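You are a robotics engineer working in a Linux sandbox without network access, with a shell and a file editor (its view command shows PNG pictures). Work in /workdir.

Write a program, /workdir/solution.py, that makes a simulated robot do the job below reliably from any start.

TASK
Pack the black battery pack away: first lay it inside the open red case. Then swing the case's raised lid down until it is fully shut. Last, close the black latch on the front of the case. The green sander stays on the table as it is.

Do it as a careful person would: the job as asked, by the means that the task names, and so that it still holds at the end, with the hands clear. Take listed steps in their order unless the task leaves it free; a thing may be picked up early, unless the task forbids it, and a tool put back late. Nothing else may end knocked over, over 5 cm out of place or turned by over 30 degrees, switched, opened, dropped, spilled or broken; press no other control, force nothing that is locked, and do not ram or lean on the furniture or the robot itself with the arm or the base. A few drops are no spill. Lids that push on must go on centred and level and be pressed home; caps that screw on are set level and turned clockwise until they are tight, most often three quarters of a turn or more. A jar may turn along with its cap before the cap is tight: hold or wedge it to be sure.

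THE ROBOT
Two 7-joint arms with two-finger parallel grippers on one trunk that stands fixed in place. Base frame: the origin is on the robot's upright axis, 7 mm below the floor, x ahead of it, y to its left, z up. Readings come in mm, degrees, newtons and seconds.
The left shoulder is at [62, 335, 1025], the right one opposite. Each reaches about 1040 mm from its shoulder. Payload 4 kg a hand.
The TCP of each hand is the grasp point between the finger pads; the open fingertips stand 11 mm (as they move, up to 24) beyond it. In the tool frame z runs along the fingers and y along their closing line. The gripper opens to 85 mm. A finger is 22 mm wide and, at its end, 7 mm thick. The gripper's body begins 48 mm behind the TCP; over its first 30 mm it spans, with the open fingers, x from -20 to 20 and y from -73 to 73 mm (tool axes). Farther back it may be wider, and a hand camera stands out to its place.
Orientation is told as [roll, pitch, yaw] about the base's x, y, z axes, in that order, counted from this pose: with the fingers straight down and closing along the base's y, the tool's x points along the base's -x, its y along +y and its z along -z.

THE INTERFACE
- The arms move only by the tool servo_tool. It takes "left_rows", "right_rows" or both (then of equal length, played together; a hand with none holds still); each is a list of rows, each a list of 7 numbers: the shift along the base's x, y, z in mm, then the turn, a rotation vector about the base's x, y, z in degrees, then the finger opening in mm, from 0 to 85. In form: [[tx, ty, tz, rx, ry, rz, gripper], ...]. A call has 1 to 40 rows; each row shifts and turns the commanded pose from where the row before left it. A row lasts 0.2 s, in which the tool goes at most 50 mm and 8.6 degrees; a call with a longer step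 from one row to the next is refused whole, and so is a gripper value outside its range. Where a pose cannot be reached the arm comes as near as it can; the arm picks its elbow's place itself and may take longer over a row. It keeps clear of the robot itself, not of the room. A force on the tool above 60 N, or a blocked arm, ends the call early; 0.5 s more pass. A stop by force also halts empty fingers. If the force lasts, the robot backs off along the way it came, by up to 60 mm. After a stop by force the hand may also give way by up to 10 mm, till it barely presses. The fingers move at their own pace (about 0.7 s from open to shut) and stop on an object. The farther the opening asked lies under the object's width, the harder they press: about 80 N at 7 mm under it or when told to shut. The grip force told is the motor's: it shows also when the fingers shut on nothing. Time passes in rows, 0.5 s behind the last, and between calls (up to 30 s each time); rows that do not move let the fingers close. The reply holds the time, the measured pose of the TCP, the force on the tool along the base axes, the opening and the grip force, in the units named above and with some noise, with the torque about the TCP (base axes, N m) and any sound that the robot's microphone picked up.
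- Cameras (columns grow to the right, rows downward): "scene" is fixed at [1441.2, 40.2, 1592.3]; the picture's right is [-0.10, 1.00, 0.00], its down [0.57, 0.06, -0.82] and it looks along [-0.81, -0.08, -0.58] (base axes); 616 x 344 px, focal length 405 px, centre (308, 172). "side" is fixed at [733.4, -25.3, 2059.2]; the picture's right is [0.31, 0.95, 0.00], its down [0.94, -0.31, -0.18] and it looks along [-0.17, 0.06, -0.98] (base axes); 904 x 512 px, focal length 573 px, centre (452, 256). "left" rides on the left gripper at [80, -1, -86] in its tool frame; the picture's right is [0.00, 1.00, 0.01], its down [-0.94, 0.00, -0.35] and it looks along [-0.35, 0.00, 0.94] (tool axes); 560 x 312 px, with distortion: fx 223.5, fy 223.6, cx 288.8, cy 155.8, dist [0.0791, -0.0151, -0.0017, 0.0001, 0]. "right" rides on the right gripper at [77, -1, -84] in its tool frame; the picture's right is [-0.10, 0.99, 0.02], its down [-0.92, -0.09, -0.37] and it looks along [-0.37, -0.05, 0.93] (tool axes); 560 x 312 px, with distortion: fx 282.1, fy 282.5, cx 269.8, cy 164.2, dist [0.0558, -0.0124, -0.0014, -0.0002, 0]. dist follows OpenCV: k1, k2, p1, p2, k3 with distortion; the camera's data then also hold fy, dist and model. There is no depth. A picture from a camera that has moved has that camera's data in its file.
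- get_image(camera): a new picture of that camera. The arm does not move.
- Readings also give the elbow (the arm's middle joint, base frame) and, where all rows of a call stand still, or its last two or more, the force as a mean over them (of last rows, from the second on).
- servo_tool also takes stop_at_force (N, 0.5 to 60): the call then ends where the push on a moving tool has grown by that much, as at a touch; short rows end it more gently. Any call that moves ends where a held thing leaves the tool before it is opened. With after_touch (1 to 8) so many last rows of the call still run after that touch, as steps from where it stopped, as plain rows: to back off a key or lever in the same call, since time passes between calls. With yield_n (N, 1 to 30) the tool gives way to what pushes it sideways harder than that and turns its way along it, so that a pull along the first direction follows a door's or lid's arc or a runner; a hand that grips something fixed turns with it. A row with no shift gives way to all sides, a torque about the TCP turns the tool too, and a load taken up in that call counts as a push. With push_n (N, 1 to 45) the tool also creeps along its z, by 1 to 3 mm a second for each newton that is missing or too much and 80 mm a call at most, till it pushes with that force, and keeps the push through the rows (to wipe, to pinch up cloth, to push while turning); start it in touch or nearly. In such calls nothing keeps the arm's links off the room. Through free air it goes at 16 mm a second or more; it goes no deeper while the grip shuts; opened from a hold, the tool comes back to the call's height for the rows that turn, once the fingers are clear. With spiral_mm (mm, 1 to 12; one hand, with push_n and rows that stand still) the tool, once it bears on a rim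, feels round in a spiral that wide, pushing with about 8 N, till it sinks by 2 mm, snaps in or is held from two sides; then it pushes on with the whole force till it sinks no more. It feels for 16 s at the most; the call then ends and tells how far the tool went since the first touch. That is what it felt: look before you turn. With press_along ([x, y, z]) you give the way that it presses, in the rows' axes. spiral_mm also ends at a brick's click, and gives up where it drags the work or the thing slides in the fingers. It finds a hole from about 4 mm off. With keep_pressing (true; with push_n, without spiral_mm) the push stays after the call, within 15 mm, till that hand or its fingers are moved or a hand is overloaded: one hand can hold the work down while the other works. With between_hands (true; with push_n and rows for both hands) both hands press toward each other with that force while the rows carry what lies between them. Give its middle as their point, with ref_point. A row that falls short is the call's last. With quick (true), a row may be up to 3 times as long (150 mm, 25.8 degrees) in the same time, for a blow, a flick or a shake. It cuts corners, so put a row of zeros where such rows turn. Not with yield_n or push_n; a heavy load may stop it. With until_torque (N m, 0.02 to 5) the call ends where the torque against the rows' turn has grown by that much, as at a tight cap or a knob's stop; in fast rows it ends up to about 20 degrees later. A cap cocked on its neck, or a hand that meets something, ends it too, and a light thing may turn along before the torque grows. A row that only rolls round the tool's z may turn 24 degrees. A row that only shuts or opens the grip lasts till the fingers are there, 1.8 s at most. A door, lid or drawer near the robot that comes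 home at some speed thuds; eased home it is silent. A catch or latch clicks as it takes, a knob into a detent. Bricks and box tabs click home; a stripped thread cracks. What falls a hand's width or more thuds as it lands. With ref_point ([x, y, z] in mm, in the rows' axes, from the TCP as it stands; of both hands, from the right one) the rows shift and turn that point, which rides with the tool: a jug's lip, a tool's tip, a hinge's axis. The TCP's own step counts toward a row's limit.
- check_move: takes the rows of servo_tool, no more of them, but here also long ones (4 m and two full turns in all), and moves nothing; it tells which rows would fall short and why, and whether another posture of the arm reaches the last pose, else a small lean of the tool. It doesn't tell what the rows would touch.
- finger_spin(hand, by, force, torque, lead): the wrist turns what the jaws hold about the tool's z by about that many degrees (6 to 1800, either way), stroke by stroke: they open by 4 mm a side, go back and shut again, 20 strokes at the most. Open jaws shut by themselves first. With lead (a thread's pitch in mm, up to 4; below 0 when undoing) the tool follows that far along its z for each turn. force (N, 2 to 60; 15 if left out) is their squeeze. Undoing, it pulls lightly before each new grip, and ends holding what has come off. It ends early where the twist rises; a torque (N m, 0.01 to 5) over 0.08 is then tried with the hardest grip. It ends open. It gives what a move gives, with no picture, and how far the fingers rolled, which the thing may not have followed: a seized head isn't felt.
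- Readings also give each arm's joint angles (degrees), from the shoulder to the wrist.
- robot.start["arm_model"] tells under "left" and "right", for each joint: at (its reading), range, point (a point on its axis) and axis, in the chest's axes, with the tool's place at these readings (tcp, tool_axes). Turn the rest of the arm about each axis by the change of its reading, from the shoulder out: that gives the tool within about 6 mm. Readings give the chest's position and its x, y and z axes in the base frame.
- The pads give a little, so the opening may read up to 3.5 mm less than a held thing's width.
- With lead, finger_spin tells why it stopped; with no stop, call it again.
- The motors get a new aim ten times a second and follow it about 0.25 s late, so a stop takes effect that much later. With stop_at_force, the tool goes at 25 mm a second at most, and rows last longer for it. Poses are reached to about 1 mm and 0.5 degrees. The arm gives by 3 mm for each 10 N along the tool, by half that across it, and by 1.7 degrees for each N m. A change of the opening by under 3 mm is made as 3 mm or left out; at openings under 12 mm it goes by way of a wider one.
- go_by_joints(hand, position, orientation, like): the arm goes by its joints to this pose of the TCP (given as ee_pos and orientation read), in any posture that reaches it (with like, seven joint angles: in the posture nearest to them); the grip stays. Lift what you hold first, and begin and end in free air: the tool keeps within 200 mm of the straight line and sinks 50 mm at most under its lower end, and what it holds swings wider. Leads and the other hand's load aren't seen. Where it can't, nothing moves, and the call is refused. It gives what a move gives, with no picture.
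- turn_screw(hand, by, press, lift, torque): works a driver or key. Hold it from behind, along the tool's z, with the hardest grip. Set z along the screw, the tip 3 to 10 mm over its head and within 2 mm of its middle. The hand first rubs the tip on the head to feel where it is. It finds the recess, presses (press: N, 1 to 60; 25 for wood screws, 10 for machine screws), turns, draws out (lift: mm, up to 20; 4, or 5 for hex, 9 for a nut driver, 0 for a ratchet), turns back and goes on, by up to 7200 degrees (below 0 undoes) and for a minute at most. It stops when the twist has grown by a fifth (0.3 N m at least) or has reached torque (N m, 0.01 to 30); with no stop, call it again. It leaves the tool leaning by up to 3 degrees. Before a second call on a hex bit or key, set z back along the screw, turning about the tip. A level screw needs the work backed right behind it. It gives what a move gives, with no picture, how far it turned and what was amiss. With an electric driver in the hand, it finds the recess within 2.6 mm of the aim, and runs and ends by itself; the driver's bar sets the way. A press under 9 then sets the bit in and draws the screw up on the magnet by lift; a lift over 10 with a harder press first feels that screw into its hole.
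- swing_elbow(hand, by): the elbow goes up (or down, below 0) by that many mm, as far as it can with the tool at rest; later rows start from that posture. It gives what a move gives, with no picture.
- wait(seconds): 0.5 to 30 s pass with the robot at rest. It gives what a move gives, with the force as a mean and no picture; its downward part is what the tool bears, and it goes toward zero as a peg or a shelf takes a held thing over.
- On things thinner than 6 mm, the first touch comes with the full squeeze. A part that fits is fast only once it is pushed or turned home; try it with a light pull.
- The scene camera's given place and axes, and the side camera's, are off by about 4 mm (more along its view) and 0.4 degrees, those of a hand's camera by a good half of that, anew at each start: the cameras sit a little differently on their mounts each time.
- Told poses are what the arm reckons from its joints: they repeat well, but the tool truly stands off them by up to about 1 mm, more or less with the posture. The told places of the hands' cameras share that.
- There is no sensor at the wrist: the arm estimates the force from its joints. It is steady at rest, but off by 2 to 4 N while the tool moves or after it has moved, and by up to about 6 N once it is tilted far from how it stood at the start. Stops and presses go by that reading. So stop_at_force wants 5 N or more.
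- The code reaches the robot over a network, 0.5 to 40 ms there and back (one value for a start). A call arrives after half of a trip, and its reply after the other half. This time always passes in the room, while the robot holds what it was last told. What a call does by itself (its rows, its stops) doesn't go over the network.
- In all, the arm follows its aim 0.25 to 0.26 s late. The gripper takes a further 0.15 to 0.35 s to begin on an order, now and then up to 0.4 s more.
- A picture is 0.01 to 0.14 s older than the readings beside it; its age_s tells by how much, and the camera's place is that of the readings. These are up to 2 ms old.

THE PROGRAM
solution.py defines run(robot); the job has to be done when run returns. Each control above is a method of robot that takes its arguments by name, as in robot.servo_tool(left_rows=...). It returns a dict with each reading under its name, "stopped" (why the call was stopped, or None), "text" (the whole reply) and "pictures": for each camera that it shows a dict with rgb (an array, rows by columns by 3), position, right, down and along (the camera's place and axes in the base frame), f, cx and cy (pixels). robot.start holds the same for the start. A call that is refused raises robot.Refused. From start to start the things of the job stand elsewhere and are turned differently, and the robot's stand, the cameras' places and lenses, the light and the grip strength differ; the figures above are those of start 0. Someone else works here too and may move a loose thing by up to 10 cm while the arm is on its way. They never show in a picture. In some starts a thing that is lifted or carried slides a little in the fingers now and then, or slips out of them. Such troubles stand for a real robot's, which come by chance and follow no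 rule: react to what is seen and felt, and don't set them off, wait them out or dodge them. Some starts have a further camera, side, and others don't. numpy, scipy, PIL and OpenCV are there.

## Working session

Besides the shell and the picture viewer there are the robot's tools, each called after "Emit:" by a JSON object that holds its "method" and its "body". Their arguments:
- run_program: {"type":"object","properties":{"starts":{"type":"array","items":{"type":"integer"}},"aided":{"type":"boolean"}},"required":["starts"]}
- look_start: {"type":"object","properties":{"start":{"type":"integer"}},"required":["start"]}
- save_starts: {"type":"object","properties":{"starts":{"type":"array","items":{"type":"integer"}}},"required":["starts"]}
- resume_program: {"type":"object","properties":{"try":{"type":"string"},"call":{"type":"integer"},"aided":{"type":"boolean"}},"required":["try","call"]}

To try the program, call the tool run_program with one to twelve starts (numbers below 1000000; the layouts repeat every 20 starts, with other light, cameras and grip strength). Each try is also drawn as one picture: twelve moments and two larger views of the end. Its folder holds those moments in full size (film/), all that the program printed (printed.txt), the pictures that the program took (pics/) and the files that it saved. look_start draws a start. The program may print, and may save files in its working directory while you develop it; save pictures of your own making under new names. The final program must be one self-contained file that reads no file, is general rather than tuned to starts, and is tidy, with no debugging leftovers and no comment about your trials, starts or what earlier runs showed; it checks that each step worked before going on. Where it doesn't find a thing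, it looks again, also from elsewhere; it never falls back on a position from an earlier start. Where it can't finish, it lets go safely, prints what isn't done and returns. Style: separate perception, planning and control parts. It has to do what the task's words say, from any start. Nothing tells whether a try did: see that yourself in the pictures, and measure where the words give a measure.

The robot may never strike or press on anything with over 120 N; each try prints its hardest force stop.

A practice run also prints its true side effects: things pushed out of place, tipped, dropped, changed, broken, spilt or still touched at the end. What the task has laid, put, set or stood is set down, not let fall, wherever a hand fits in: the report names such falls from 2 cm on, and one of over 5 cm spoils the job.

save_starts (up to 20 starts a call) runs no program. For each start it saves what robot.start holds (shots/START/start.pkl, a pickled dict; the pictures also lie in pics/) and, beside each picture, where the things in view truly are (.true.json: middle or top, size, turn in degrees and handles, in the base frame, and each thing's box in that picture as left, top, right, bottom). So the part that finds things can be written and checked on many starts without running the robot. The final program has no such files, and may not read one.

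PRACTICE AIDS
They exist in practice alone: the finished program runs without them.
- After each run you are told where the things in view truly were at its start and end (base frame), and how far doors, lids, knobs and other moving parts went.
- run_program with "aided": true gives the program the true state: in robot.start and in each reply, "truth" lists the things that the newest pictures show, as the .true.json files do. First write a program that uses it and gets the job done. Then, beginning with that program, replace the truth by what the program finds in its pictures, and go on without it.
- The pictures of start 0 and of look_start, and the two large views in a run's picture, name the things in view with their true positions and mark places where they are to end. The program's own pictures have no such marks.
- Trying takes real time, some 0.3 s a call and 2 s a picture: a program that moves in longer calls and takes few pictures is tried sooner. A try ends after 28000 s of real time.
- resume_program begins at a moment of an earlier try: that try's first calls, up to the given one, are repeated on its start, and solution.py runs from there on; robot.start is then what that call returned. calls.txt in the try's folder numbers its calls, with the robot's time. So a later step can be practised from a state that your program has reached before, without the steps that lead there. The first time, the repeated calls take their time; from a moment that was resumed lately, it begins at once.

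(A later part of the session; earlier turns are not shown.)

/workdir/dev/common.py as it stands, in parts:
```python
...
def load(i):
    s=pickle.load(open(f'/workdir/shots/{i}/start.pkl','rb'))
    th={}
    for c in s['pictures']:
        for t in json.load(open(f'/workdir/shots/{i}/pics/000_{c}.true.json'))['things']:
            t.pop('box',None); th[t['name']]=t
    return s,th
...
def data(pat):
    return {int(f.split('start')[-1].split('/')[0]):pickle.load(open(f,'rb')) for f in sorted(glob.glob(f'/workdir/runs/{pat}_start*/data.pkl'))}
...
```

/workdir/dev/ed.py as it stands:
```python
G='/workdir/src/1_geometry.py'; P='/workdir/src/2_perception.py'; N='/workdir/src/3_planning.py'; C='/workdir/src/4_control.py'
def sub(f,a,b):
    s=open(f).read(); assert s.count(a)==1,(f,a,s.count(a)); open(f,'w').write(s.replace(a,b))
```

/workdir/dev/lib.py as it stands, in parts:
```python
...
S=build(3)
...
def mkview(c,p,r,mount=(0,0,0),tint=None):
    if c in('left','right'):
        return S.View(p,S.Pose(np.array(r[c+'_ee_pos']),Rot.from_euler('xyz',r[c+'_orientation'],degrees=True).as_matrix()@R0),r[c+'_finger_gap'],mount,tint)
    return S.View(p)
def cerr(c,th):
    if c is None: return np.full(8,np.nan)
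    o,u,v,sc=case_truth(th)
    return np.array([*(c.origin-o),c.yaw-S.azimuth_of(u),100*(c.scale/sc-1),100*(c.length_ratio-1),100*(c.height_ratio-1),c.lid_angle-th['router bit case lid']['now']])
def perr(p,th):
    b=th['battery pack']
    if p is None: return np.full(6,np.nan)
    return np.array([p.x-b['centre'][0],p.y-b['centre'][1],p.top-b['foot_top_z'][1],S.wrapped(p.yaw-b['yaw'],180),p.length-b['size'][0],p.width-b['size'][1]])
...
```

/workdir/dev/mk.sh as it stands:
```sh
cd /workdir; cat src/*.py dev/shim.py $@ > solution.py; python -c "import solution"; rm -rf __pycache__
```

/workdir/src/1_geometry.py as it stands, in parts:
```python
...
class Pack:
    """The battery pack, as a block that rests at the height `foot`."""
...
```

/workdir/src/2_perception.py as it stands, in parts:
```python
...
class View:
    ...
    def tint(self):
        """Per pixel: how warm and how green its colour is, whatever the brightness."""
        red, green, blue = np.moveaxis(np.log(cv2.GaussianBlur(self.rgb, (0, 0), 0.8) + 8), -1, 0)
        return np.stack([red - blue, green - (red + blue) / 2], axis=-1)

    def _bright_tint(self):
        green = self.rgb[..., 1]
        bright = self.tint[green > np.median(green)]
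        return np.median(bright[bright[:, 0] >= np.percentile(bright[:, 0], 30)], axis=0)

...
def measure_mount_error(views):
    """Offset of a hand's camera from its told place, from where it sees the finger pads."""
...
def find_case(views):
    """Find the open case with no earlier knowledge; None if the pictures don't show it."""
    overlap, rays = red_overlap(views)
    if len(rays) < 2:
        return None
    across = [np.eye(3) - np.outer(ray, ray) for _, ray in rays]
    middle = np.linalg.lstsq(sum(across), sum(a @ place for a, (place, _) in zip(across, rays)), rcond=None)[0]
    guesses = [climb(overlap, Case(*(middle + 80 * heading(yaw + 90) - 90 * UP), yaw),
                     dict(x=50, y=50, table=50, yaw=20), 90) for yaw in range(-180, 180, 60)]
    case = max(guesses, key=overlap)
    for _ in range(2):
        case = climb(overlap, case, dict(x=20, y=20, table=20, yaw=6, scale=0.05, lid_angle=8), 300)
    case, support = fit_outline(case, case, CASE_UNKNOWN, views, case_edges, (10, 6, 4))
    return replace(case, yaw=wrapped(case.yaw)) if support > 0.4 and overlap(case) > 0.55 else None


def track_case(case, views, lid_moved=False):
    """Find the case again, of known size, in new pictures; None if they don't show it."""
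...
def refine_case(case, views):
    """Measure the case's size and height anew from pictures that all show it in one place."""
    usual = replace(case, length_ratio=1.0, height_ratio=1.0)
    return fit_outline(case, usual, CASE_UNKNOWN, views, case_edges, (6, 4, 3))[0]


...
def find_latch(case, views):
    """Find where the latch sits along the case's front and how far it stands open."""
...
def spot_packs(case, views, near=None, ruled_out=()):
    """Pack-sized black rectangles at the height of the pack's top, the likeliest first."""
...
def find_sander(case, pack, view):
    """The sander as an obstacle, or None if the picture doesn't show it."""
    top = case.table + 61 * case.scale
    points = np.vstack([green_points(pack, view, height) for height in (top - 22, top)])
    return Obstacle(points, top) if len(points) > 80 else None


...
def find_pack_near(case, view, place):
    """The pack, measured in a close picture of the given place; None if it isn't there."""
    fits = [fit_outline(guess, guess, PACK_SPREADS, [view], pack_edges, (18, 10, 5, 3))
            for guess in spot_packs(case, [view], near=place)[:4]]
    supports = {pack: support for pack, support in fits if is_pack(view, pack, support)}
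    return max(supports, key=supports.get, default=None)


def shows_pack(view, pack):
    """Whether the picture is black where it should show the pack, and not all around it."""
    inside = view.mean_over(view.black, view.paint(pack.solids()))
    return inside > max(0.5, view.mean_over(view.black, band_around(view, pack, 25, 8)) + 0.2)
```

View /workdir/dev/m.png

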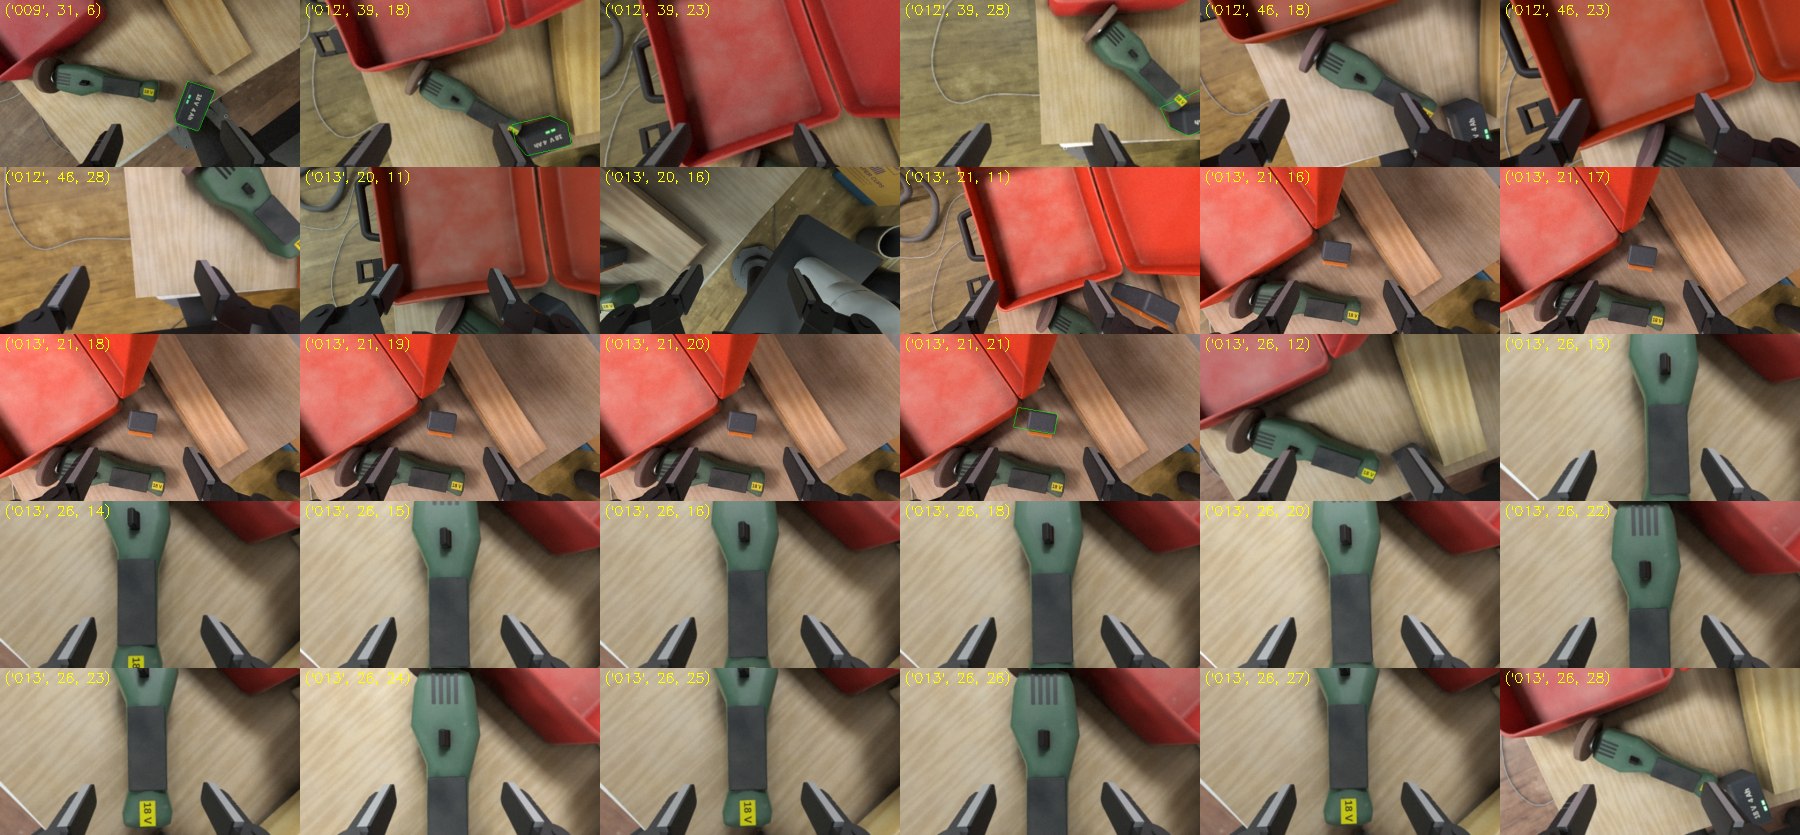

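```bash
cd /workdir/dev; cat > t_fuzz.py <<'E'
from lib import *
import warnings; warnings.simplefilter('error')
from dataclasses import replace
print([i for i in range(20) if 'side' not in load(i)[0]['pictures']], [(run,st) for run in ('007','008','009','011','013') for st,d in data(run).items() if not any(x[1]=='side' for x in d)])
s,th=load(3); rng=np.random.default_rng(0)
case=S.find_case([mkview(c,p,s) for c,p in s['pictures'].items()])
for name,f in dict(black=lambda a:a*0,white=lambda a:a*0+255,noise=lambda a:rng.integers(0,255,a.shape).astype(np.uint8),red=lambda a:a*0+np.uint8([200,20,20]),green=lambda a:a*0+np.uint8([30,80,50]),grey=lambda a:np.dstack([a[...,1]]*3),same=lambda a:a).items():
    V=[mkview(c,{**p,'rgb':f(p['rgb'])},s) for c,p in s['pictures'].items()]
    far=replace(case,x=-2000); pk=S.Pack(400,0,case.table,0,100,56,48); pf=replace(pk,x=3000)
    print(name,S.measure_mount_error([V[1]]),S.find_case(V) is not None,[S.track_case(c,[v],m) is not None for c in(case,far) for v in V[:2] for m in(0,1)],S.find_latch(case,[V[0]]) is not None,S.find_latch(far,[V[1]]),len(S.spot_packs(case,V)),S.find_pack_near(case,V[1],pk.centre) is not None,S.find_sander(case,pk,V[1]) is not None,S.shows_pack(V[1],pk),S.shows_pack(V[1],pf),S.refine_case(far,V).x)
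E
python t_fuzz.py
cat > t_noside.py <<'E'
from lib import *
from multiprocessing import Pool
def work(a):
    run,st=a; d=data_one(run,st)
    V=[]
    for w,c,p,th,r in d:
        if w in('start','survey') and c!='side':
            m=S.measure_mount_error([mkview(*[(x[1],x[2],x[4]) for x in d if x[1]==c][0])]) if c in('left','right') else (0,0,0)
            V.append(mkview(c,p,r,m)); T=th
    c=S.find_case(V[:3])
    if c is None: return (run,st,None)
    c2=S.refine_case(c,V); P=S.spot_packs(c2,V)
    return (run,st,cerr(c,T)[:4],cerr(c2,T),perr(P[0] if P else None,T)[:2])
def data_one(run,st): return pickle.load(open(f'/workdir/runs/{run}_start{st}/data.pkl','rb'))
A=[(f.split('/')[-2][:3],int(f.split('start')[-1].split('/')[0])) for r in('008','011','013') for f in sorted(glob.glob(f'/workdir/runs/{r}_*/data.pkl'))]
for r in Pool(4).map(work,A): print(*r)
E
OMP_NUM_THREADS=1 python t_noside.py
```

```text
[] []
008 23 [-6.   4.6  1.2  0.2] [-1.9  3.4  0.   0.5  0.4 -0.4  0.5  0. ] [-2.  6.]
008 25 [ 2.1 -1.9 -6.3 -0.7] [ 1.9 -0.6 -3.6 -0.4  0.2 -0.2  0.5  0.2] [0. 8.]
008 33 [-0.4 -0.4  0.6 -0.4] [ 1.  -1.  -0.6 -0.2  0.  -0.3 -0.1 -0.2] [4. 8.]
011 40 [-1.6 -0.6 -4.6 -0.1] [-0.7 -0.6 -3.7  0.1  0.2 -0.4  0.8 -0.1] [-4.  3.]
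011 41 [-6.   4.6  4.2 -0.3] [ 1.   3.4 -4.2 -0.1  0.4 -0.6  1.2  0.5] [ 2. 12.]
011 45 [ 2.5  0.5 -2.6 -0.4] [ 2.6 -0.8 -2.2 -0.2  0.8 -0.1 -0.6 -0.1] [0. 4.]
011 46 [-0.4  0.1 -5.   0.4] [ 1.6 -1.  -6.1  0.4  1.2 -0.3 -0.3 -0.6] [-3.  5.]
011 53 [ 3.5  0.1 -3.5 -0.3] [ 2.7  0.1 -2.5 -0.1  1.8 -1.1 -2.1 -0.2] [4. 0.]
011 55 [ 1.3  1.2 -0.1  0.2] [ 2.   1.7 -2.2  0.4  0.5 -0.5  0.1 -0.2] [5. 8.]
011 57 [ 0.7  1.2 -3.   0.3] [-0.1 -1.2 -0.8  0.2  0.5 -0.5 -0.8 -0.1] [-4.  7.]
011 59 [ 0.6  1.7 -2.7 -0.2] [ 0.9  0.9 -2.9 -0.1  0.6 -0.6  0.8 -0. ] [-1.  3.]
013 20 [ 0.3  0.5 -3.6 -0.4] [ 2.   0.1 -5.  -0.1  0.2  0.1  0.4 -0.1] [-4.  3.]
013 21 [-1.9  3.3 -0.4 -0. ] [-0.3  1.9 -0.9  0.2  0.5 -0.4  0.8 -0.1] [2. 8.]
013 22 [-2.5 -0.6 -0.8  0.1] [-0.4 -0.6 -1.4  0.2 -0.2  0.1  0.5  0. ] [-1.  7.]
013 23 [-6.   4.6  1.2  0.2] [-2.   3.1 -0.3  0.5  0.4 -0.5  0.5 -0. ] [-2.  6.]
013 24 [ 4.5  0.8 -6.4 -0.4] [ 2.9  0.7 -3.1 -0.3  0.8 -0.1 -0.8  0.2] [2. 8.]
013 25 [ 2.1 -1.9 -6.3 -0.7] [ 2.2 -0.8 -5.3 -0.3  0.4 -0.2  0.7  0. ] [0. 8.]
013 26 [-4.4 -1.6  1.7  0.6] [-1.8 -1.4 -2.3  0.3  0.3 -0.8  0.2 -0.3] [-3.  5.]
013 27 [ 3.6 -0.2 -7.5 -0.3] [ 2.9  0.1 -4.9 -0.3  1.2 -0.5 -1.  -0.1] [0. 6.]Exception ignored in: <_io.FileIO name='/workdir/shots/0/start.pkl' mode='rb' closefd=True>
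Traceback (most recent call last):
  File "/workdir/dev/common.py", line 3, in load
    s=pickle.load(open(f'/workdir/shots/{i}/start.pkl','rb'))
ResourceWarning: unclosed file <_io.BufferedReader name='/workdir/shots/0/start.pkl'>
Exception ignored in: <_io.FileIO name='/workdir/shots/0/pics/000_scene.true.json' mode='rb' closefd=True>
Traceback (most recent call last):
  File "/workdir/dev/common.py", line 6, in load
    for t in json.load(open(f'/workdir/shots/{i}/pics/000_{c}.true.json'))['things']:
ResourceWarning: unclosed file <_io.TextIOWrapper name='/workdir/shots/0/pics/000_scene.true.json' mode='r' encoding='UTF-8'>
Exception ignored in: <_io.FileIO name='/workdir/shots/0/pics/000_right.true.json' mode='rb' closefd=True>
Traceback (most recent call last):
  File "/workdir/dev/common.py", line 6, in load
    for t in json.load(open(f'/workdir/shots/{i}/pics/000_{c}.true.json'))['things']:
ResourceWarning: unclosed file <_io.TextIOWrapper name='/workdir/shots/0/pics/000_right.true.json' mode='r' encoding='UTF-8'>
Exception ignored in: <_io.FileIO name='/workdir/shots/0/pics/000_left.true.json' mode='rb' closefd=True>
Traceback (most recent call last):
  File "/workdir/dev/common.py", line 6, in load
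    for t in json.load(open(f'/workdir/shots/{i}/pics/000_{c}.true.json'))['things']:
ResourceWarning: unclosed file <_io.TextIOWrapper name='/workdir/shots/0/pics/000_left.true.json' mode='r' encoding='UTF-8'>
Exception ignored in: <_io.FileIO name='/workdir/shots/0/pics/000_side.true.json' mode='rb' closefd=True>
Traceback (most recent call last):
  File "/workdir/dev/common.py", line 6, in load
    for t in json.load(open(f'/workdir/shots/{i}/pics/000_{c}.true.json'))['things']:
ResourceWarning: unclosed file <_io.TextIOWrapper name='/workdir/shots/0/pics/000_side.true.json' mode='r' encoding='UTF-8'>
Exception ignored in: <_io.FileIO name='/workdir/shots/1/start.pkl' mode='rb' closefd=True>
Traceback (most recent call last):
  File "/workdir/dev/common.py", line 3, in load
    s=pickle.load(open(f'/workdir/shots/{i}/start.pkl','rb'))
ResourceWarning: unclosed file <_io.BufferedReader name='/workdir/shots/1/start.pkl'>
Exception ignored in: <_io.FileIO name='/workdir/shots/1/pics/000_scene.true.json' mode='rb' closefd=True>
Traceback (most recent call last):
  File "/workdir/dev/common.py", line 6, in load
    for t in json.load(open(f'/workdir/shots/{i}/pics/000_{c}.true.json'))['things']:
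ResourceWarning: unclosed file <_io.TextIOWrapper name='/workdir/shots/1/pics/000_scene.true.json' mode='r' encoding='UTF-8'>
Exception ignored in: <_io.FileIO name='/workdir/shots/1/pics/000_right.true.json' mode='rb' closefd=True>
Traceback (most recent call last):
  File "/workdir/dev/common.py", line 6, in load
    for t in json.load(open(f'/workdir/shots/{i}/pics/000_{c}.true.json'))['things']:
ResourceWarning: unclosed file <_io.TextIOWrapper name='/workdir/shots/1/pics/000_right.true.json' mode='r' encoding='UTF-8'>
Exception ignored in: <_io.FileIO name='/workdir/shots/1/pics/000_left.true.json' mode='rb' closefd=True>
Traceback (most recent call last):
  File "/workdir/dev/common.py", line 6, in load
    for t in json.load(open(f'/workdir/shots/{i}/pics/000_{c}.true.json'))['things']:
ResourceWarning: unclosed file <_io.TextIOWrapper name='/workdir/shots/1/pics/000_left.true.json' mode='r' encoding='UTF-8'>
Exception ignored in: <_io.FileIO name='/workdir/shots/1/pics/000_side.true.json' mode='rb' closefd=True>
Traceback (most recent call last):
  File "/workdir/dev/common.py", line 6, in load
    for t in json.load(open(f'/workdir/shots/{i}/pics/000_{c}.true.json'))['things']:
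ResourceWarning: unclosed file <_io.TextIOWrapper name='/workdir/shots/1/pics/000_side.true.json' mode='r' encoding='UTF-8'>
Exception ignored in: <_io.FileIO name='/workdir/shots/2/start.pkl' mode='rb' closefd=True>
Traceback (most recent call last):
  File "/workdir/dev/common.py", line 3, in load
    s=pickle.load(open(f'/workdir/shots/{i}/start.pkl','rb'))
ResourceWarning: unclosed file <_io.BufferedReader name='/workdir/shots/2/start.pkl'>
Exception ignored in: <_io.FileIO name='/workdir/shots/2/pics/000_scene.true.json' mode='rb' closefd=True>
Traceback (most recent call last):
  File "/workdir/dev/common.py", line 6, in load
    for t in json.load(open(f'/workdir/shots/{i}/pics/000_{c}.true.json'))['things']:
ResourceWarning: unclosed file <_io.TextIOWrapper name='/workdir/shots/2/pics/000_scene.true.json' mode='r' encoding='UTF-8'>
Exception ignored in: <_io.FileIO name='/workdir/shots/2/pics/000_right.true.json' mode='rb' closefd=True>
Traceback (most recent call last):
  File "/workdir/dev/common.py", line 6, in load
    for t in json.load(open(f'/workdir/shots/{i}/pics/000_{c}.true.json'))['things']:
ResourceWarning: unclosed file <_io.TextIOWrapper name='/workdir/shots/2/pics/000_right.true.json' mode='r' encoding='UTF-8'>
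Exception ignored in: <_io.FileIO name='/workdir/shots/2/pics/000_left.true.json' mode='rb' closefd=True>
Traceback (most recent call last):
  File "/workdir/dev/common.py", line 6, in load
    for t in json.load(open(f'/workdir/shots/{i}/pics/000_{c}.true.json'))['things']:
ResourceWarning: unclosed file <_io.TextIOWrapper name='/workdir/shots/2/pics/000_left.true.json' mode='r' encoding='UTF-8'>
Exception ignored in: <_io.FileIO name='/workdir/shots/2/pics/000_side.true.json' mode='rb' closefd=True>
Traceback (most recent call last):
  File "/workdir/dev/common.py", line 6, in load
    for t in json.load(open(f'/workdir/shots/{i}/pics/000_{c}.true.json'))['things']:
ResourceWarning: unclosed file <_io.TextIOWrapper name='/workdir/shots/2/pics/000_side.true.json' mode='r' encoding='UTF-8'>
Exception ignored in: <_io.FileIO name='/workdir/shots/3/start.pkl' mode='rb' closefd=True>
Traceback (most recent call last):
  File "/workdir/dev/common.py", line 3, in load
    s=pickle.load(open(f'/workdir/shots/{i}/start.pkl','rb'))
ResourceWarning: unclosed file <_io.BufferedReader name='/workdir/shots/3/start.pkl'>
Exception ignored in: <_io.FileIO name='/workdir/shots/3/pics/000_scene.true.json' mode='rb' closefd=True>
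Traceback (most recent call last):
  File "/workdir/dev/common.py", line 6, in load
    for t in json.load(open(f'/workdir/shots/{i}/pics/000_{c}.true.json'))['things']:
ResourceWarning: unclosed file <_io.TextIOWrapper name='/workdir/shots/3/pics/000_scene.true.json' mode='r' encoding='UTF-8'>
Exception ignored in: <_io.FileIO name='/workdir/shots/3/pics/000_right.true.json' mode='rb' closefd=True>
Traceback (most recent call last):
  File "/workdir/dev/common.py", line 6, in load
    for t in json.load(open(f'/workdir/shots/{i}/pics/000_{c}.true.json'))['things']:
ResourceWarning: unclosed file <_io.TextIOWrapper name='/workdir/shots/3/pics/000_right.true.json' mode='r' encoding='UTF-8'>
Exception ignored in: <_io.FileIO name='/workdir/shots/3/pics/000_left.true.json' mode='rb' closefd=True>
Traceback (most recent call last):
  File "/workdir/dev/common.py", line 6, in load
    for t in json.load(open(f'/workdir/shots/{i}/pics/000_{c}.true.json'))['things']:
ResourceWarning: unclosed file <_io.TextIOWrapper name='/workdir/shots/3/pics/000_left.true.json' mode='r' encoding='UTF-8'>
Exception ignored in: <_io.FileIO name='/workdir/shots/3/pics/000_side.true.json' mode='rb' closefd=True>
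Traceback (most recent call last):
  File "/workdir/dev/common.py", line 6, in load
    for t in json.load(open(f'/workdir/shots/{i}/pics/000_{c}.true.json'))['things']:
ResourceWarning: unclosed file <_io.TextIOWrapper name='/workdir/shots/3/pics/000_side.true.json' mode='r' encoding='UTF-8'>
Exception ignored in: <_io.FileIO name='/workdir/shots/4/start.pkl' mode='rb' closefd=True>
Traceback (most recent call last):
  File "/workdir/dev/common.py", line 3, in load
    s=pickle.load(open(f'/workdir/shots/{i}/start.pkl','rb'))
ResourceWarning: unclosed file <_io.BufferedReader name='/workdir/shots/4/start.pkl'>
Exception ignored in: <_io.FileIO name='/workdir/shots/4/pics/000_scene.true.json' mode='rb' closefd=True>
Traceback (most recent call last):
  File "/workdir/dev/common.py", line 6, in load
    for t in json.load(open(f'/workdir/shots/{i}/pics/000_{c}.true.json'))['things']:
ResourceWarning: unclosed file <_io.TextIOWrapper name='/workdir/shots/4/pics/000_scene.true.json' mode='r' encoding='UTF-8'>
Exception ignored in: <_io.FileIO name='/workdir/shots/4/pics/000_right.true.json' mode='rb' closefd=True>
Traceback (most recent call last):
  File "/workdir/dev/common.py", line 6, in load
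    for t in json.load(open(f'/workdir/shots/{i}/pics/000_{c}.true.json'))['things']:
ResourceWarning: unclosed file <_io.TextIOWrapper name='/workdir/shots/4/pics/000_right.true.json' mode='r' encoding='UTF-8'>
Exception ignored in: <_io.FileIO name='/workdir/shots/4/pics/000_left.true.json' mode='rb' closefd=True>
Traceback (most recent call last):
  File "/workdir/dev/common.py", line 6, in load
    for t in json.load(open(f'/workdir/shots/{i}/pics/000_{c}.true.json'))['things']:
ResourceWarning: unclosed file <_io.TextIOWrapper name='/workdir/shots/4/pics/000_left.true.json' mode='r' encoding='UTF-8'>
Exception ignored in: <_io.FileIO name='/workdir/shots/4/pics/000_side.true.json' mode='rb' closefd=True>
Traceback (most recent call last):
  File "/workdir/dev/common.py", line 6, in load
    for t in json.load(open(f'/workdir/shots/{i}/pics/000_{c}.true.json'))['things']:
ResourceWarning: unclosed file <_io.TextIOWrapper name='/workdir/shots/4/pics/000_side.true.json' mode='r' encoding='UTF-8'>
Exception ignored in: <_io.FileIO name='/workdir/shots/5/start.pkl' mode='rb' closefd=True>
Traceback (most recent call last):
  File "/workdir/dev/common.py", line 3, in load
    s=pickle.load(open(f'/workdir/shots/{i}/start.pkl','rb'))
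ResourceWarning: unclosed file <_io.BufferedReader name='/workdir/shots/5/start.pkl'>
Exception ignored in: <_io.FileIO name='/workdir/shots/5/pics/000_scene.true.json' mode='rb' closefd=True>
Traceback (most recent call last):
  File "/workdir/dev/common.py", line 6, in load
    for t in json.load(open(f'/workdir/shots/{i}/pics/000_{c}.true.json'))['things']:
ResourceWarning: unclosed file <_io.TextIOWrapper name='/workdir/shots/5/pics/000_scene.true.json' mode='r' encoding='UTF-8'>
Exception ignored in: <_io.FileIO name='/workdir/shots/5/pics/000_right.true.json' mode='rb' closefd=True>
Traceback (most recent call last):
  File "/workdir/dev/common.py", line 6, in load
    for t in json.load(open(f'/workdir/shots/{i}/pics/000_{c}.true.json'))['things']:
ResourceWarning: unclosed file <_io.TextIOWrapper name='/workdir/shots/5/pics/000_right.true.json' mode='r' encoding='UTF-8'>
Exception ignored in: <_io.FileIO name='/workdir/shots/5/pics/000_left.true.json' mode='rb' closefd=True>
Traceback (most recent call last):
  File "/workdir/dev/common.py", line 6, in load
    for t in json.load(open(f'/workdir/shots/{i}/pics/000_{c}.true.json'))['things']:
ResourceWarning: unclosed file <_io.TextIOWrapper name='/workdir/shots/5/pics/000_left.true.json' mode='r' encoding='UTF-8'>
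Exception ignored in: <_io.FileIO name='/workdir/shots/5/pics/000_side.true.json' mode='rb' closefd=True>
Traceback (most recent call last):
  File "/workdir/dev/common.py", line 6, in load
    for t in json.load(open(f'/workdir/shots/{i}/pics/000_{c}.true.json'))['things']:
ResourceWarning: unclosed file <_io.TextIOWrapper name='/workdir/shots/5/pics/000_side.true.json' mode='r' encoding='UTF-8'>
Exception ignored in: <_io.FileIO name='/workdir/shots/6/start.pkl' mode='rb' closefd=True>
Traceback (most recent call last):
  File "/workdir/dev/common.py", line 3, in load
    s=pickle.load(open(f'/workdir/shots/{i}/start.pkl','rb'))
ResourceWarning: unclosed file <_io.BufferedReader name='/workdir/shots/6/start.pkl'>
Exception ignored in: <_io.FileIO name='/workdir/shots/6/pics/000_scene.true.json' mode='rb' closefd=True>
Traceback (most recent call last):
  File "/workdir/dev/common.py", line 6, in load
    for t in json.load(open(f'/workdir/shots/{i}/pics/000_{c}.true.json'))['things']:
ResourceWarning: unclosed file <_io.TextIOWrapper name='/workdir/shots/6/pics/000_scene.true.json' mode='r' encoding='UTF-8'>
Exception ignored in: <_io.FileIO name='/workdir/shots/6/pics/000_right.true.json' mode='rb' closefd=True>
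Traceback (most recent call last):
  File "/workdir/dev/common.py", line 6, in load
    for t in json.load(open(f'/workdir/shots/{i}/pics/000_{c}.true.json'))['things']:
ResourceWarning: unclosed file <_io.TextIOWrapper name='/workdir/shots/6/pics/000_right.true.json' mode='r' encoding='UTF-8'>
Exception ignored in: <_io.FileIO name='/workdir/shots/6/pics/000_left.true.json' mode='rb' closefd=True>
Traceback (most recent call last):
  File "/workdir/dev/common.py", line 6, in load
    for t in json.load(open(f'/workdir/shots/{i}/pics/000_{c}.true.json'))['things']:
ResourceWarning: unclosed file <_io.TextIOWrapper name='/workdir/shots/6/pics/000_left.true.json' mode='r' encoding='UTF-8'>
Exception ignored in: <_io.FileIO name='/workdir/shots/6/pics/000_side.true.json' mode='rb' closefd=True>
Traceback (most recent call last):
  File "/workdir/dev/common.py", line 6, in load
    for t in json.load(open(f'/workdir/shots/{i}/pics/000_{c}.true.json'))['things']:
ResourceWarning: unclosed file <_io.TextIOWrapper name='/workdir/shots/6/pics/000_side.true.json' mode='r' encoding='UTF-8'>
Exception ignored in: <_io.FileIO name='/workdir/shots/7/start.pkl' mode='rb' closefd=True>
Traceback (most recent call last):
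  File "/workdir/dev/common.py", line 3, in load
    s=pickle.load(open(f'/workdir/shots/{i}/start.pkl','rb'))
ResourceWarning: unclosed file <_io.BufferedReader name='/workdir/shots/7/start.pkl'>
Exception ignored in: <_io.FileIO name='/workdir/shots/7/pics/000_scene.true.json' mode='rb' closefd=True>
Traceback (most recent call last):
  File "/workdir/dev/common.py", line 6, in load
    for t in json.load(open(f'/workdir/shots/{i}/pics/000_{c}.true.json'))['things']:
ResourceWarning: unclosed file <_io.TextIOWrapper name='/workdir/shots/7/pics/000_scene.true.json' mode='r' encoding='UTF-8'>
< truncated lines 186-553 >
...mmon.py", line 33, in data
    return {int(f.split('start')[-1].split('/')[0]):pickle.load(open(f,'rb')) for f in sorted(glob.glob(f'/workdir/runs/{pat}_start*/data.pkl'))}
ResourceWarning: unclosed file <_io.BufferedReader name='/workdir/runs/008_start33/data.pkl'>
Exception ignored in: <_io.FileIO name='/workdir/runs/009_start22/data.pkl' mode='rb' closefd=True>
Traceback (most recent call last):
  File "/workdir/dev/common.py", line 33, in data
    return {int(f.split('start')[-1].split('/')[0]):pickle.load(open(f,'rb')) for f in sorted(glob.glob(f'/workdir/runs/{pat}_start*/data.pkl'))}
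ResourceWarning: unclosed file <_io.BufferedReader name='/workdir/runs/009_start22/data.pkl'>
Exception ignored in: <_io.FileIO name='/workdir/runs/009_start30/data.pkl' mode='rb' closefd=True>
Traceback (most recent call last):
  File "/workdir/dev/common.py", line 33, in data
    return {int(f.split('start')[-1].split('/')[0]):pickle.load(open(f,'rb')) for f in sorted(glob.glob(f'/workdir/runs/{pat}_start*/data.pkl'))}
ResourceWarning: unclosed file <_io.BufferedReader name='/workdir/runs/009_start30/data.pkl'>
Exception ignored in: <_io.FileIO name='/workdir/runs/009_start31/data.pkl' mode='rb' closefd=True>
Traceback (most recent call last):
  File "/workdir/dev/common.py", line 33, in data
    return {int(f.split('start')[-1].split('/')[0]):pickle.load(open(f,'rb')) for f in sorted(glob.glob(f'/workdir/runs/{pat}_start*/data.pkl'))}
ResourceWarning: unclosed file <_io.BufferedReader name='/workdir/runs/009_start31/data.pkl'>
Exception ignored in: <_io.FileIO name='/workdir/runs/009_start32/data.pkl' mode='rb' closefd=True>
Traceback (most recent call last):
  File "/workdir/dev/common.py", line 33, in data
    return {int(f.split('start')[-1].split('/')[0]):pickle.load(open(f,'rb')) for f in sorted(glob.glob(f'/workdir/runs/{pat}_start*/data.pkl'))}
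ResourceWarning: unclosed file <_io.BufferedReader name='/workdir/runs/009_start32/data.pkl'>
Exception ignored in: <_io.FileIO name='/workdir/runs/009_start34/data.pkl' mode='rb' closefd=True>
Traceback (most recent call last):
  File "/workdir/dev/common.py", line 33, in data
    return {int(f.split('start')[-1].split('/')[0]):pickle.load(open(f,'rb')) for f in sorted(glob.glob(f'/workdir/runs/{pat}_start*/data.pkl'))}
ResourceWarning: unclosed file <_io.BufferedReader name='/workdir/runs/009_start34/data.pkl'>
Exception ignored in: <_io.FileIO name='/workdir/runs/009_start35/data.pkl' mode='rb' closefd=True>
Traceback (most recent call last):
  File "/workdir/dev/common.py", line 33, in data
    return {int(f.split('start')[-1].split('/')[0]):pickle.load(open(f,'rb')) for f in sorted(glob.glob(f'/workdir/runs/{pat}_start*/data.pkl'))}
ResourceWarning: unclosed file <_io.BufferedReader name='/workdir/runs/009_start35/data.pkl'>
Exception ignored in: <_io.FileIO name='/workdir/runs/009_start36/data.pkl' mode='rb' closefd=True>
Traceback (most recent call last):
  File "/workdir/dev/common.py", line 33, in data
    return {int(f.split('start')[-1].split('/')[0]):pickle.load(open(f,'rb')) for f in sorted(glob.glob(f'/workdir/runs/{pat}_start*/data.pkl'))}
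ResourceWarning: unclosed file <_io.BufferedReader name='/workdir/runs/009_start36/data.pkl'>
Exception ignored in: <_io.FileIO name='/workdir/runs/009_start38/data.pkl' mode='rb' closefd=True>
Traceback (most recent call last):
  File "/workdir/dev/common.py", line 33, in data
    return {int(f.split('start')[-1].split('/')[0]):pickle.load(open(f,'rb')) for f in sorted(glob.glob(f'/workdir/runs/{pat}_start*/data.pkl'))}
ResourceWarning: unclosed file <_io.BufferedReader name='/workdir/runs/009_start38/data.pkl'>
Exception ignored in: <_io.FileIO name='/workdir/runs/011_start40/data.pkl' mode='rb' closefd=True>
Traceback (most recent call last):
  File "/workdir/dev/common.py", line 33, in data
    return {int(f.split('start')[-1].split('/')[0]):pickle.load(open(f,'rb')) for f in sorted(glob.glob(f'/workdir/runs/{pat}_start*/data.pkl'))}
ResourceWarning: unclosed file <_io.BufferedReader name='/workdir/runs/011_start40/data.pkl'>
Exception ignored in: <_io.FileIO name='/workdir/runs/011_start41/data.pkl' mode='rb' closefd=True>
Traceback (most recent call last):
  File "/workdir/dev/common.py", line 33, in data
    return {int(f.split('start')[-1].split('/')[0]):pickle.load(open(f,'rb')) for f in sorted(glob.glob(f'/workdir/runs/{pat}_start*/data.pkl'))}
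ResourceWarning: unclosed file <_io.BufferedReader name='/workdir/runs/011_start41/data.pkl'>
Exception ignored in: <_io.FileIO name='/workdir/runs/011_start45/data.pkl' mode='rb' closefd=True>
Traceback (most recent call last):
  File "/workdir/dev/common.py", line 33, in data
    return {int(f.split('start')[-1].split('/')[0]):pickle.load(open(f,'rb')) for f in sorted(glob.glob(f'/workdir/runs/{pat}_start*/data.pkl'))}
ResourceWarning: unclosed file <_io.BufferedReader name='/workdir/runs/011_start45/data.pkl'>
Exception ignored in: <_io.FileIO name='/workdir/runs/011_start46/data.pkl' mode='rb' closefd=True>
Traceback (most recent call last):
  File "/workdir/dev/common.py", line 33, in data
    return {int(f.split('start')[-1].split('/')[0]):pickle.load(open(f,'rb')) for f in sorted(glob.glob(f'/workdir/runs/{pat}_start*/data.pkl'))}
ResourceWarning: unclosed file <_io.BufferedReader name='/workdir/runs/011_start46/data.pkl'>
Exception ignored in: <_io.FileIO name='/workdir/runs/011_start53/data.pkl' mode='rb' closefd=True>
Traceback (most recent call last):
  File "/workdir/dev/common.py", line 33, in data
    return {int(f.split('start')[-1].split('/')[0]):pickle.load(open(f,'rb')) for f in sorted(glob.glob(f'/workdir/runs/{pat}_start*/data.pkl'))}
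ResourceWarning: unclosed file <_io.BufferedReader name='/workdir/runs/011_start53/data.pkl'>
Exception ignored in: <_io.FileIO name='/workdir/runs/011_start55/data.pkl' mode='rb' closefd=True>
Traceback (most recent call last):
  File "/workdir/dev/common.py", line 33, in data
    return {int(f.split('start')[-1].split('/')[0]):pickle.load(open(f,'rb')) for f in sorted(glob.glob(f'/workdir/runs/{pat}_start*/data.pkl'))}
ResourceWarning: unclosed file <_io.BufferedReader name='/workdir/runs/011_start55/data.pkl'>
Exception ignored in: <_io.FileIO name='/workdir/runs/011_start57/data.pkl' mode='rb' closefd=True>
Traceback (most recent call last):
  File "/workdir/dev/common.py", line 33, in data
    return {int(f.split('start')[-1].split('/')[0]):pickle.load(open(f,'rb')) for f in sorted(glob.glob(f'/workdir/runs/{pat}_start*/data.pkl'))}
ResourceWarning: unclosed file <_io.BufferedReader name='/workdir/runs/011_start57/data.pkl'>
Exception ignored in: <_io.FileIO name='/workdir/runs/011_start59/data.pkl' mode='rb' closefd=True>
Traceback (most recent call last):
  File "/workdir/dev/common.py", line 33, in data
    return {int(f.split('start')[-1].split('/')[0]):pickle.load(open(f,'rb')) for f in sorted(glob.glob(f'/workdir/runs/{pat}_start*/data.pkl'))}
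ResourceWarning: unclosed file <_io.BufferedReader name='/workdir/runs/011_start59/data.pkl'>
Exception ignored in: <_io.FileIO name='/workdir/runs/013_start20/data.pkl' mode='rb' closefd=True>
Traceback (most recent call last):
  File "/workdir/dev/common.py", line 33, in data
    return {int(f.split('start')[-1].split('/')[0]):pickle.load(open(f,'rb')) for f in sorted(glob.glob(f'/workdir/runs/{pat}_start*/data.pkl'))}
ResourceWarning: unclosed file <_io.BufferedReader name='/workdir/runs/013_start20/data.pkl'>
Exception ignored in: <_io.FileIO name='/workdir/runs/013_start21/data.pkl' mode='rb' closefd=True>
Traceback (most recent call last):
  File "/workdir/dev/common.py", line 33, in data
    return {int(f.split('start')[-1].split('/')[0]):pickle.load(open(f,'rb')) for f in sorted(glob.glob(f'/workdir/runs/{pat}_start*/data.pkl'))}
ResourceWarning: unclosed file <_io.BufferedReader name='/workdir/runs/013_start21/data.pkl'>
Exception ignored in: <_io.FileIO name='/workdir/runs/013_start22/data.pkl' mode='rb' closefd=True>
Traceback (most recent call last):
  File "/workdir/dev/common.py", line 33, in data
    return {int(f.split('start')[-1].split('/')[0]):pickle.load(open(f,'rb')) for f in sorted(glob.glob(f'/workdir/runs/{pat}_start*/data.pkl'))}
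ResourceWarning: unclosed file <_io.BufferedReader name='/workdir/runs/013_start22/data.pkl'>
Exception ignored in: <_io.FileIO name='/workdir/runs/013_start23/data.pkl' mode='rb' closefd=True>
Traceback (most recent call last):
  File "/workdir/dev/common.py", line 33, in data
    return {int(f.split('start')[-1].split('/')[0]):pickle.load(open(f,'rb')) for f in sorted(glob.glob(f'/workdir/runs/{pat}_start*/data.pkl'))}
ResourceWarning: unclosed file <_io.BufferedReader name='/workdir/runs/013_start23/data.pkl'>
Exception ignored in: <_io.FileIO name='/workdir/runs/013_start24/data.pkl' mode='rb' closefd=True>
Traceback (most recent call last):
  File "/workdir/dev/common.py", line 33, in data
    return {int(f.split('start')[-1].split('/')[0]):pickle.load(open(f,'rb')) for f in sorted(glob.glob(f'/workdir/runs/{pat}_start*/data.pkl'))}
ResourceWarning: unclosed file <_io.BufferedReader name='/workdir/runs/013_start24/data.pkl'>
Exception ignored in: <_io.FileIO name='/workdir/runs/013_start25/data.pkl' mode='rb' closefd=True>
Traceback (most recent call last):
  File "/workdir/dev/common.py", line 33, in data
    return {int(f.split('start')[-1].split('/')[0]):pickle.load(open(f,'rb')) for f in sorted(glob.glob(f'/workdir/runs/{pat}_start*/data.pkl'))}
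ResourceWarning: unclosed file <_io.BufferedReader name='/workdir/runs/013_start25/data.pkl'>
Exception ignored in: <_io.FileIO name='/workdir/runs/013_start26/data.pkl' mode='rb' closefd=True>
Traceback (most recent call last):
  File "/workdir/dev/common.py", line 33, in data
    return {int(f.split('start')[-1].split('/')[0]):pickle.load(open(f,'rb')) for f in sorted(glob.glob(f'/workdir/runs/{pat}_start*/data.pkl'))}
ResourceWarning: unclosed file <_io.BufferedReader name='/workdir/runs/013_start26/data.pkl'>
Exception ignored in: <_io.FileIO name='/workdir/runs/013_start27/data.pkl' mode='rb' closefd=True>
Traceback (most recent call last):
  File "/workdir/dev/common.py", line 33, in data
    return {int(f.split('start')[-1].split('/')[0]):pickle.load(open(f,'rb')) for f in sorted(glob.glob(f'/workdir/runs/{pat}_start*/data.pkl'))}
ResourceWarning: unclosed file <_io.BufferedReader name='/workdir/runs/013_start27/data.pkl'>
Exception ignored in: <_io.FileIO name='/workdir/shots/3/start.pkl' mode='rb' closefd=True>
Traceback (most recent call last):
  File "/workdir/dev/common.py", line 3, in load
    s=pickle.load(open(f'/workdir/shots/{i}/start.pkl','rb'))
ResourceWarning: unclosed file <_io.BufferedReader name='/workdir/shots/3/start.pkl'>
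Exception ignored in: <_io.FileIO name='/workdir/shots/3/pics/000_scene.true.json' mode='rb' closefd=True>
Traceback (most recent call last):
  File "/workdir/dev/common.py", line 6, in load
    for t in json.load(open(f'/workdir/shots/{i}/pics/000_{c}.true.json'))['things']:
ResourceWarning: unclosed file <_io.TextIOWrapper name='/workdir/shots/3/pics/000_scene.true.json' mode='r' encoding='UTF-8'>
Exception ignored in: <_io.FileIO name='/workdir/shots/3/pics/000_right.true.json' mode='rb' closefd=True>
Traceback (most recent call last):
  File "/workdir/dev/common.py", line 6, in load
    for t in json.load(open(f'/workdir/shots/{i}/pics/000_{c}.true.json'))['things']:
ResourceWarning: unclosed file <_io.TextIOWrapper name='/workdir/shots/3/pics/000_right.true.json' mode='r' encoding='UTF-8'>
Exception ignored in: <_io.FileIO name='/workdir/shots/3/pics/000_left.true.json' mode='rb' closefd=True>
Traceback (most recent call last):
  File "/workdir/dev/common.py", line 6, in load
    for t in json.load(open(f'/workdir/shots/{i}/pics/000_{c}.true.json'))['things']:
ResourceWarning: unclosed file <_io.TextIOWrapper name='/workdir/shots/3/pics/000_left.true.json' mode='r' encoding='UTF-8'>
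Exception ignored in: <_io.FileIO name='/workdir/shots/3/pics/000_side.true.json' mode='rb' closefd=True>
Traceback (most recent call last):
  File "/workdir/dev/common.py", line 6, in load
    for t in json.load(open(f'/workdir/shots/{i}/pics/000_{c}.true.json'))['things']:
ResourceWarning: unclosed file <_io.TextIOWrapper name='/workdir/shots/3/pics/000_side.true.json' mode='r' encoding='UTF-8'>
Traceback (most recent call last):
  File "/workdir/dev/t_fuzz.py", line 8, in <module>
    V=[mkview(c,{**p,'rgb':f(p['rgb'])},s) for c,p in s['pictures'].items()]
       ~~~~~~^^^^^^^^^^^^^^^^^^^^^^^^^^^^^
  File "/workdir/dev/lib.py", line 11, in mkview
    return S.View(p)
           ~~~~~~^^^
  File "sol", line 266, in __init__
  File "sol", line 321, in _bright_tint
IndexError: index -1 is out of bounds for axis 0 with size 0
```

```bash
cd /workdir/dev; python - <<'E'
from ed import *
sub(P,'self.tint[green > np.median(green)]','self.tint[green >= np.median(green)]')
s=open('t_fuzz.py').read().replace("warnings.simplefilter('error')","warnings.simplefilter('error',RuntimeWarning)")
s='\n'.join(l for l in s.split('\n') if not l.startswith('print([i for'))
open('t_fuzz.py','w').write(s)
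E
python t_fuzz.py 2>&1 | tail -15 | cut -c1-200; sh mk.sh
```

```text
black [0. 0. 0.] False [False, False, False, False, False, False, False, False] False None 0 False False False False -2000.0
white [0. 0. 0.] False [False, False, False, False, False, False, False, False] False None 0 False False False False -2000.0
noise [-2.5 -1.5  0. ] False [False, False, False, False, False, False, False, False] False None 0 False False False False -1997.9332401844556
red [0. 0. 0.] False [False, False, False, False, False, False, False, False] False None 0 False False False False -2000.0
green [0. 0. 0.] False [False, False, False, False, False, False, False, False] False None 0 False False False False -2000.0
grey [-0.5 -2.   1. ] False [False, False, False, False, False, False, False, False] True None 0 False False False False -2000.0
same [-0.5 -3.   3. ] True [True, True, True, True, False, False, False, False] True None 5 True True False False -2000.0
```

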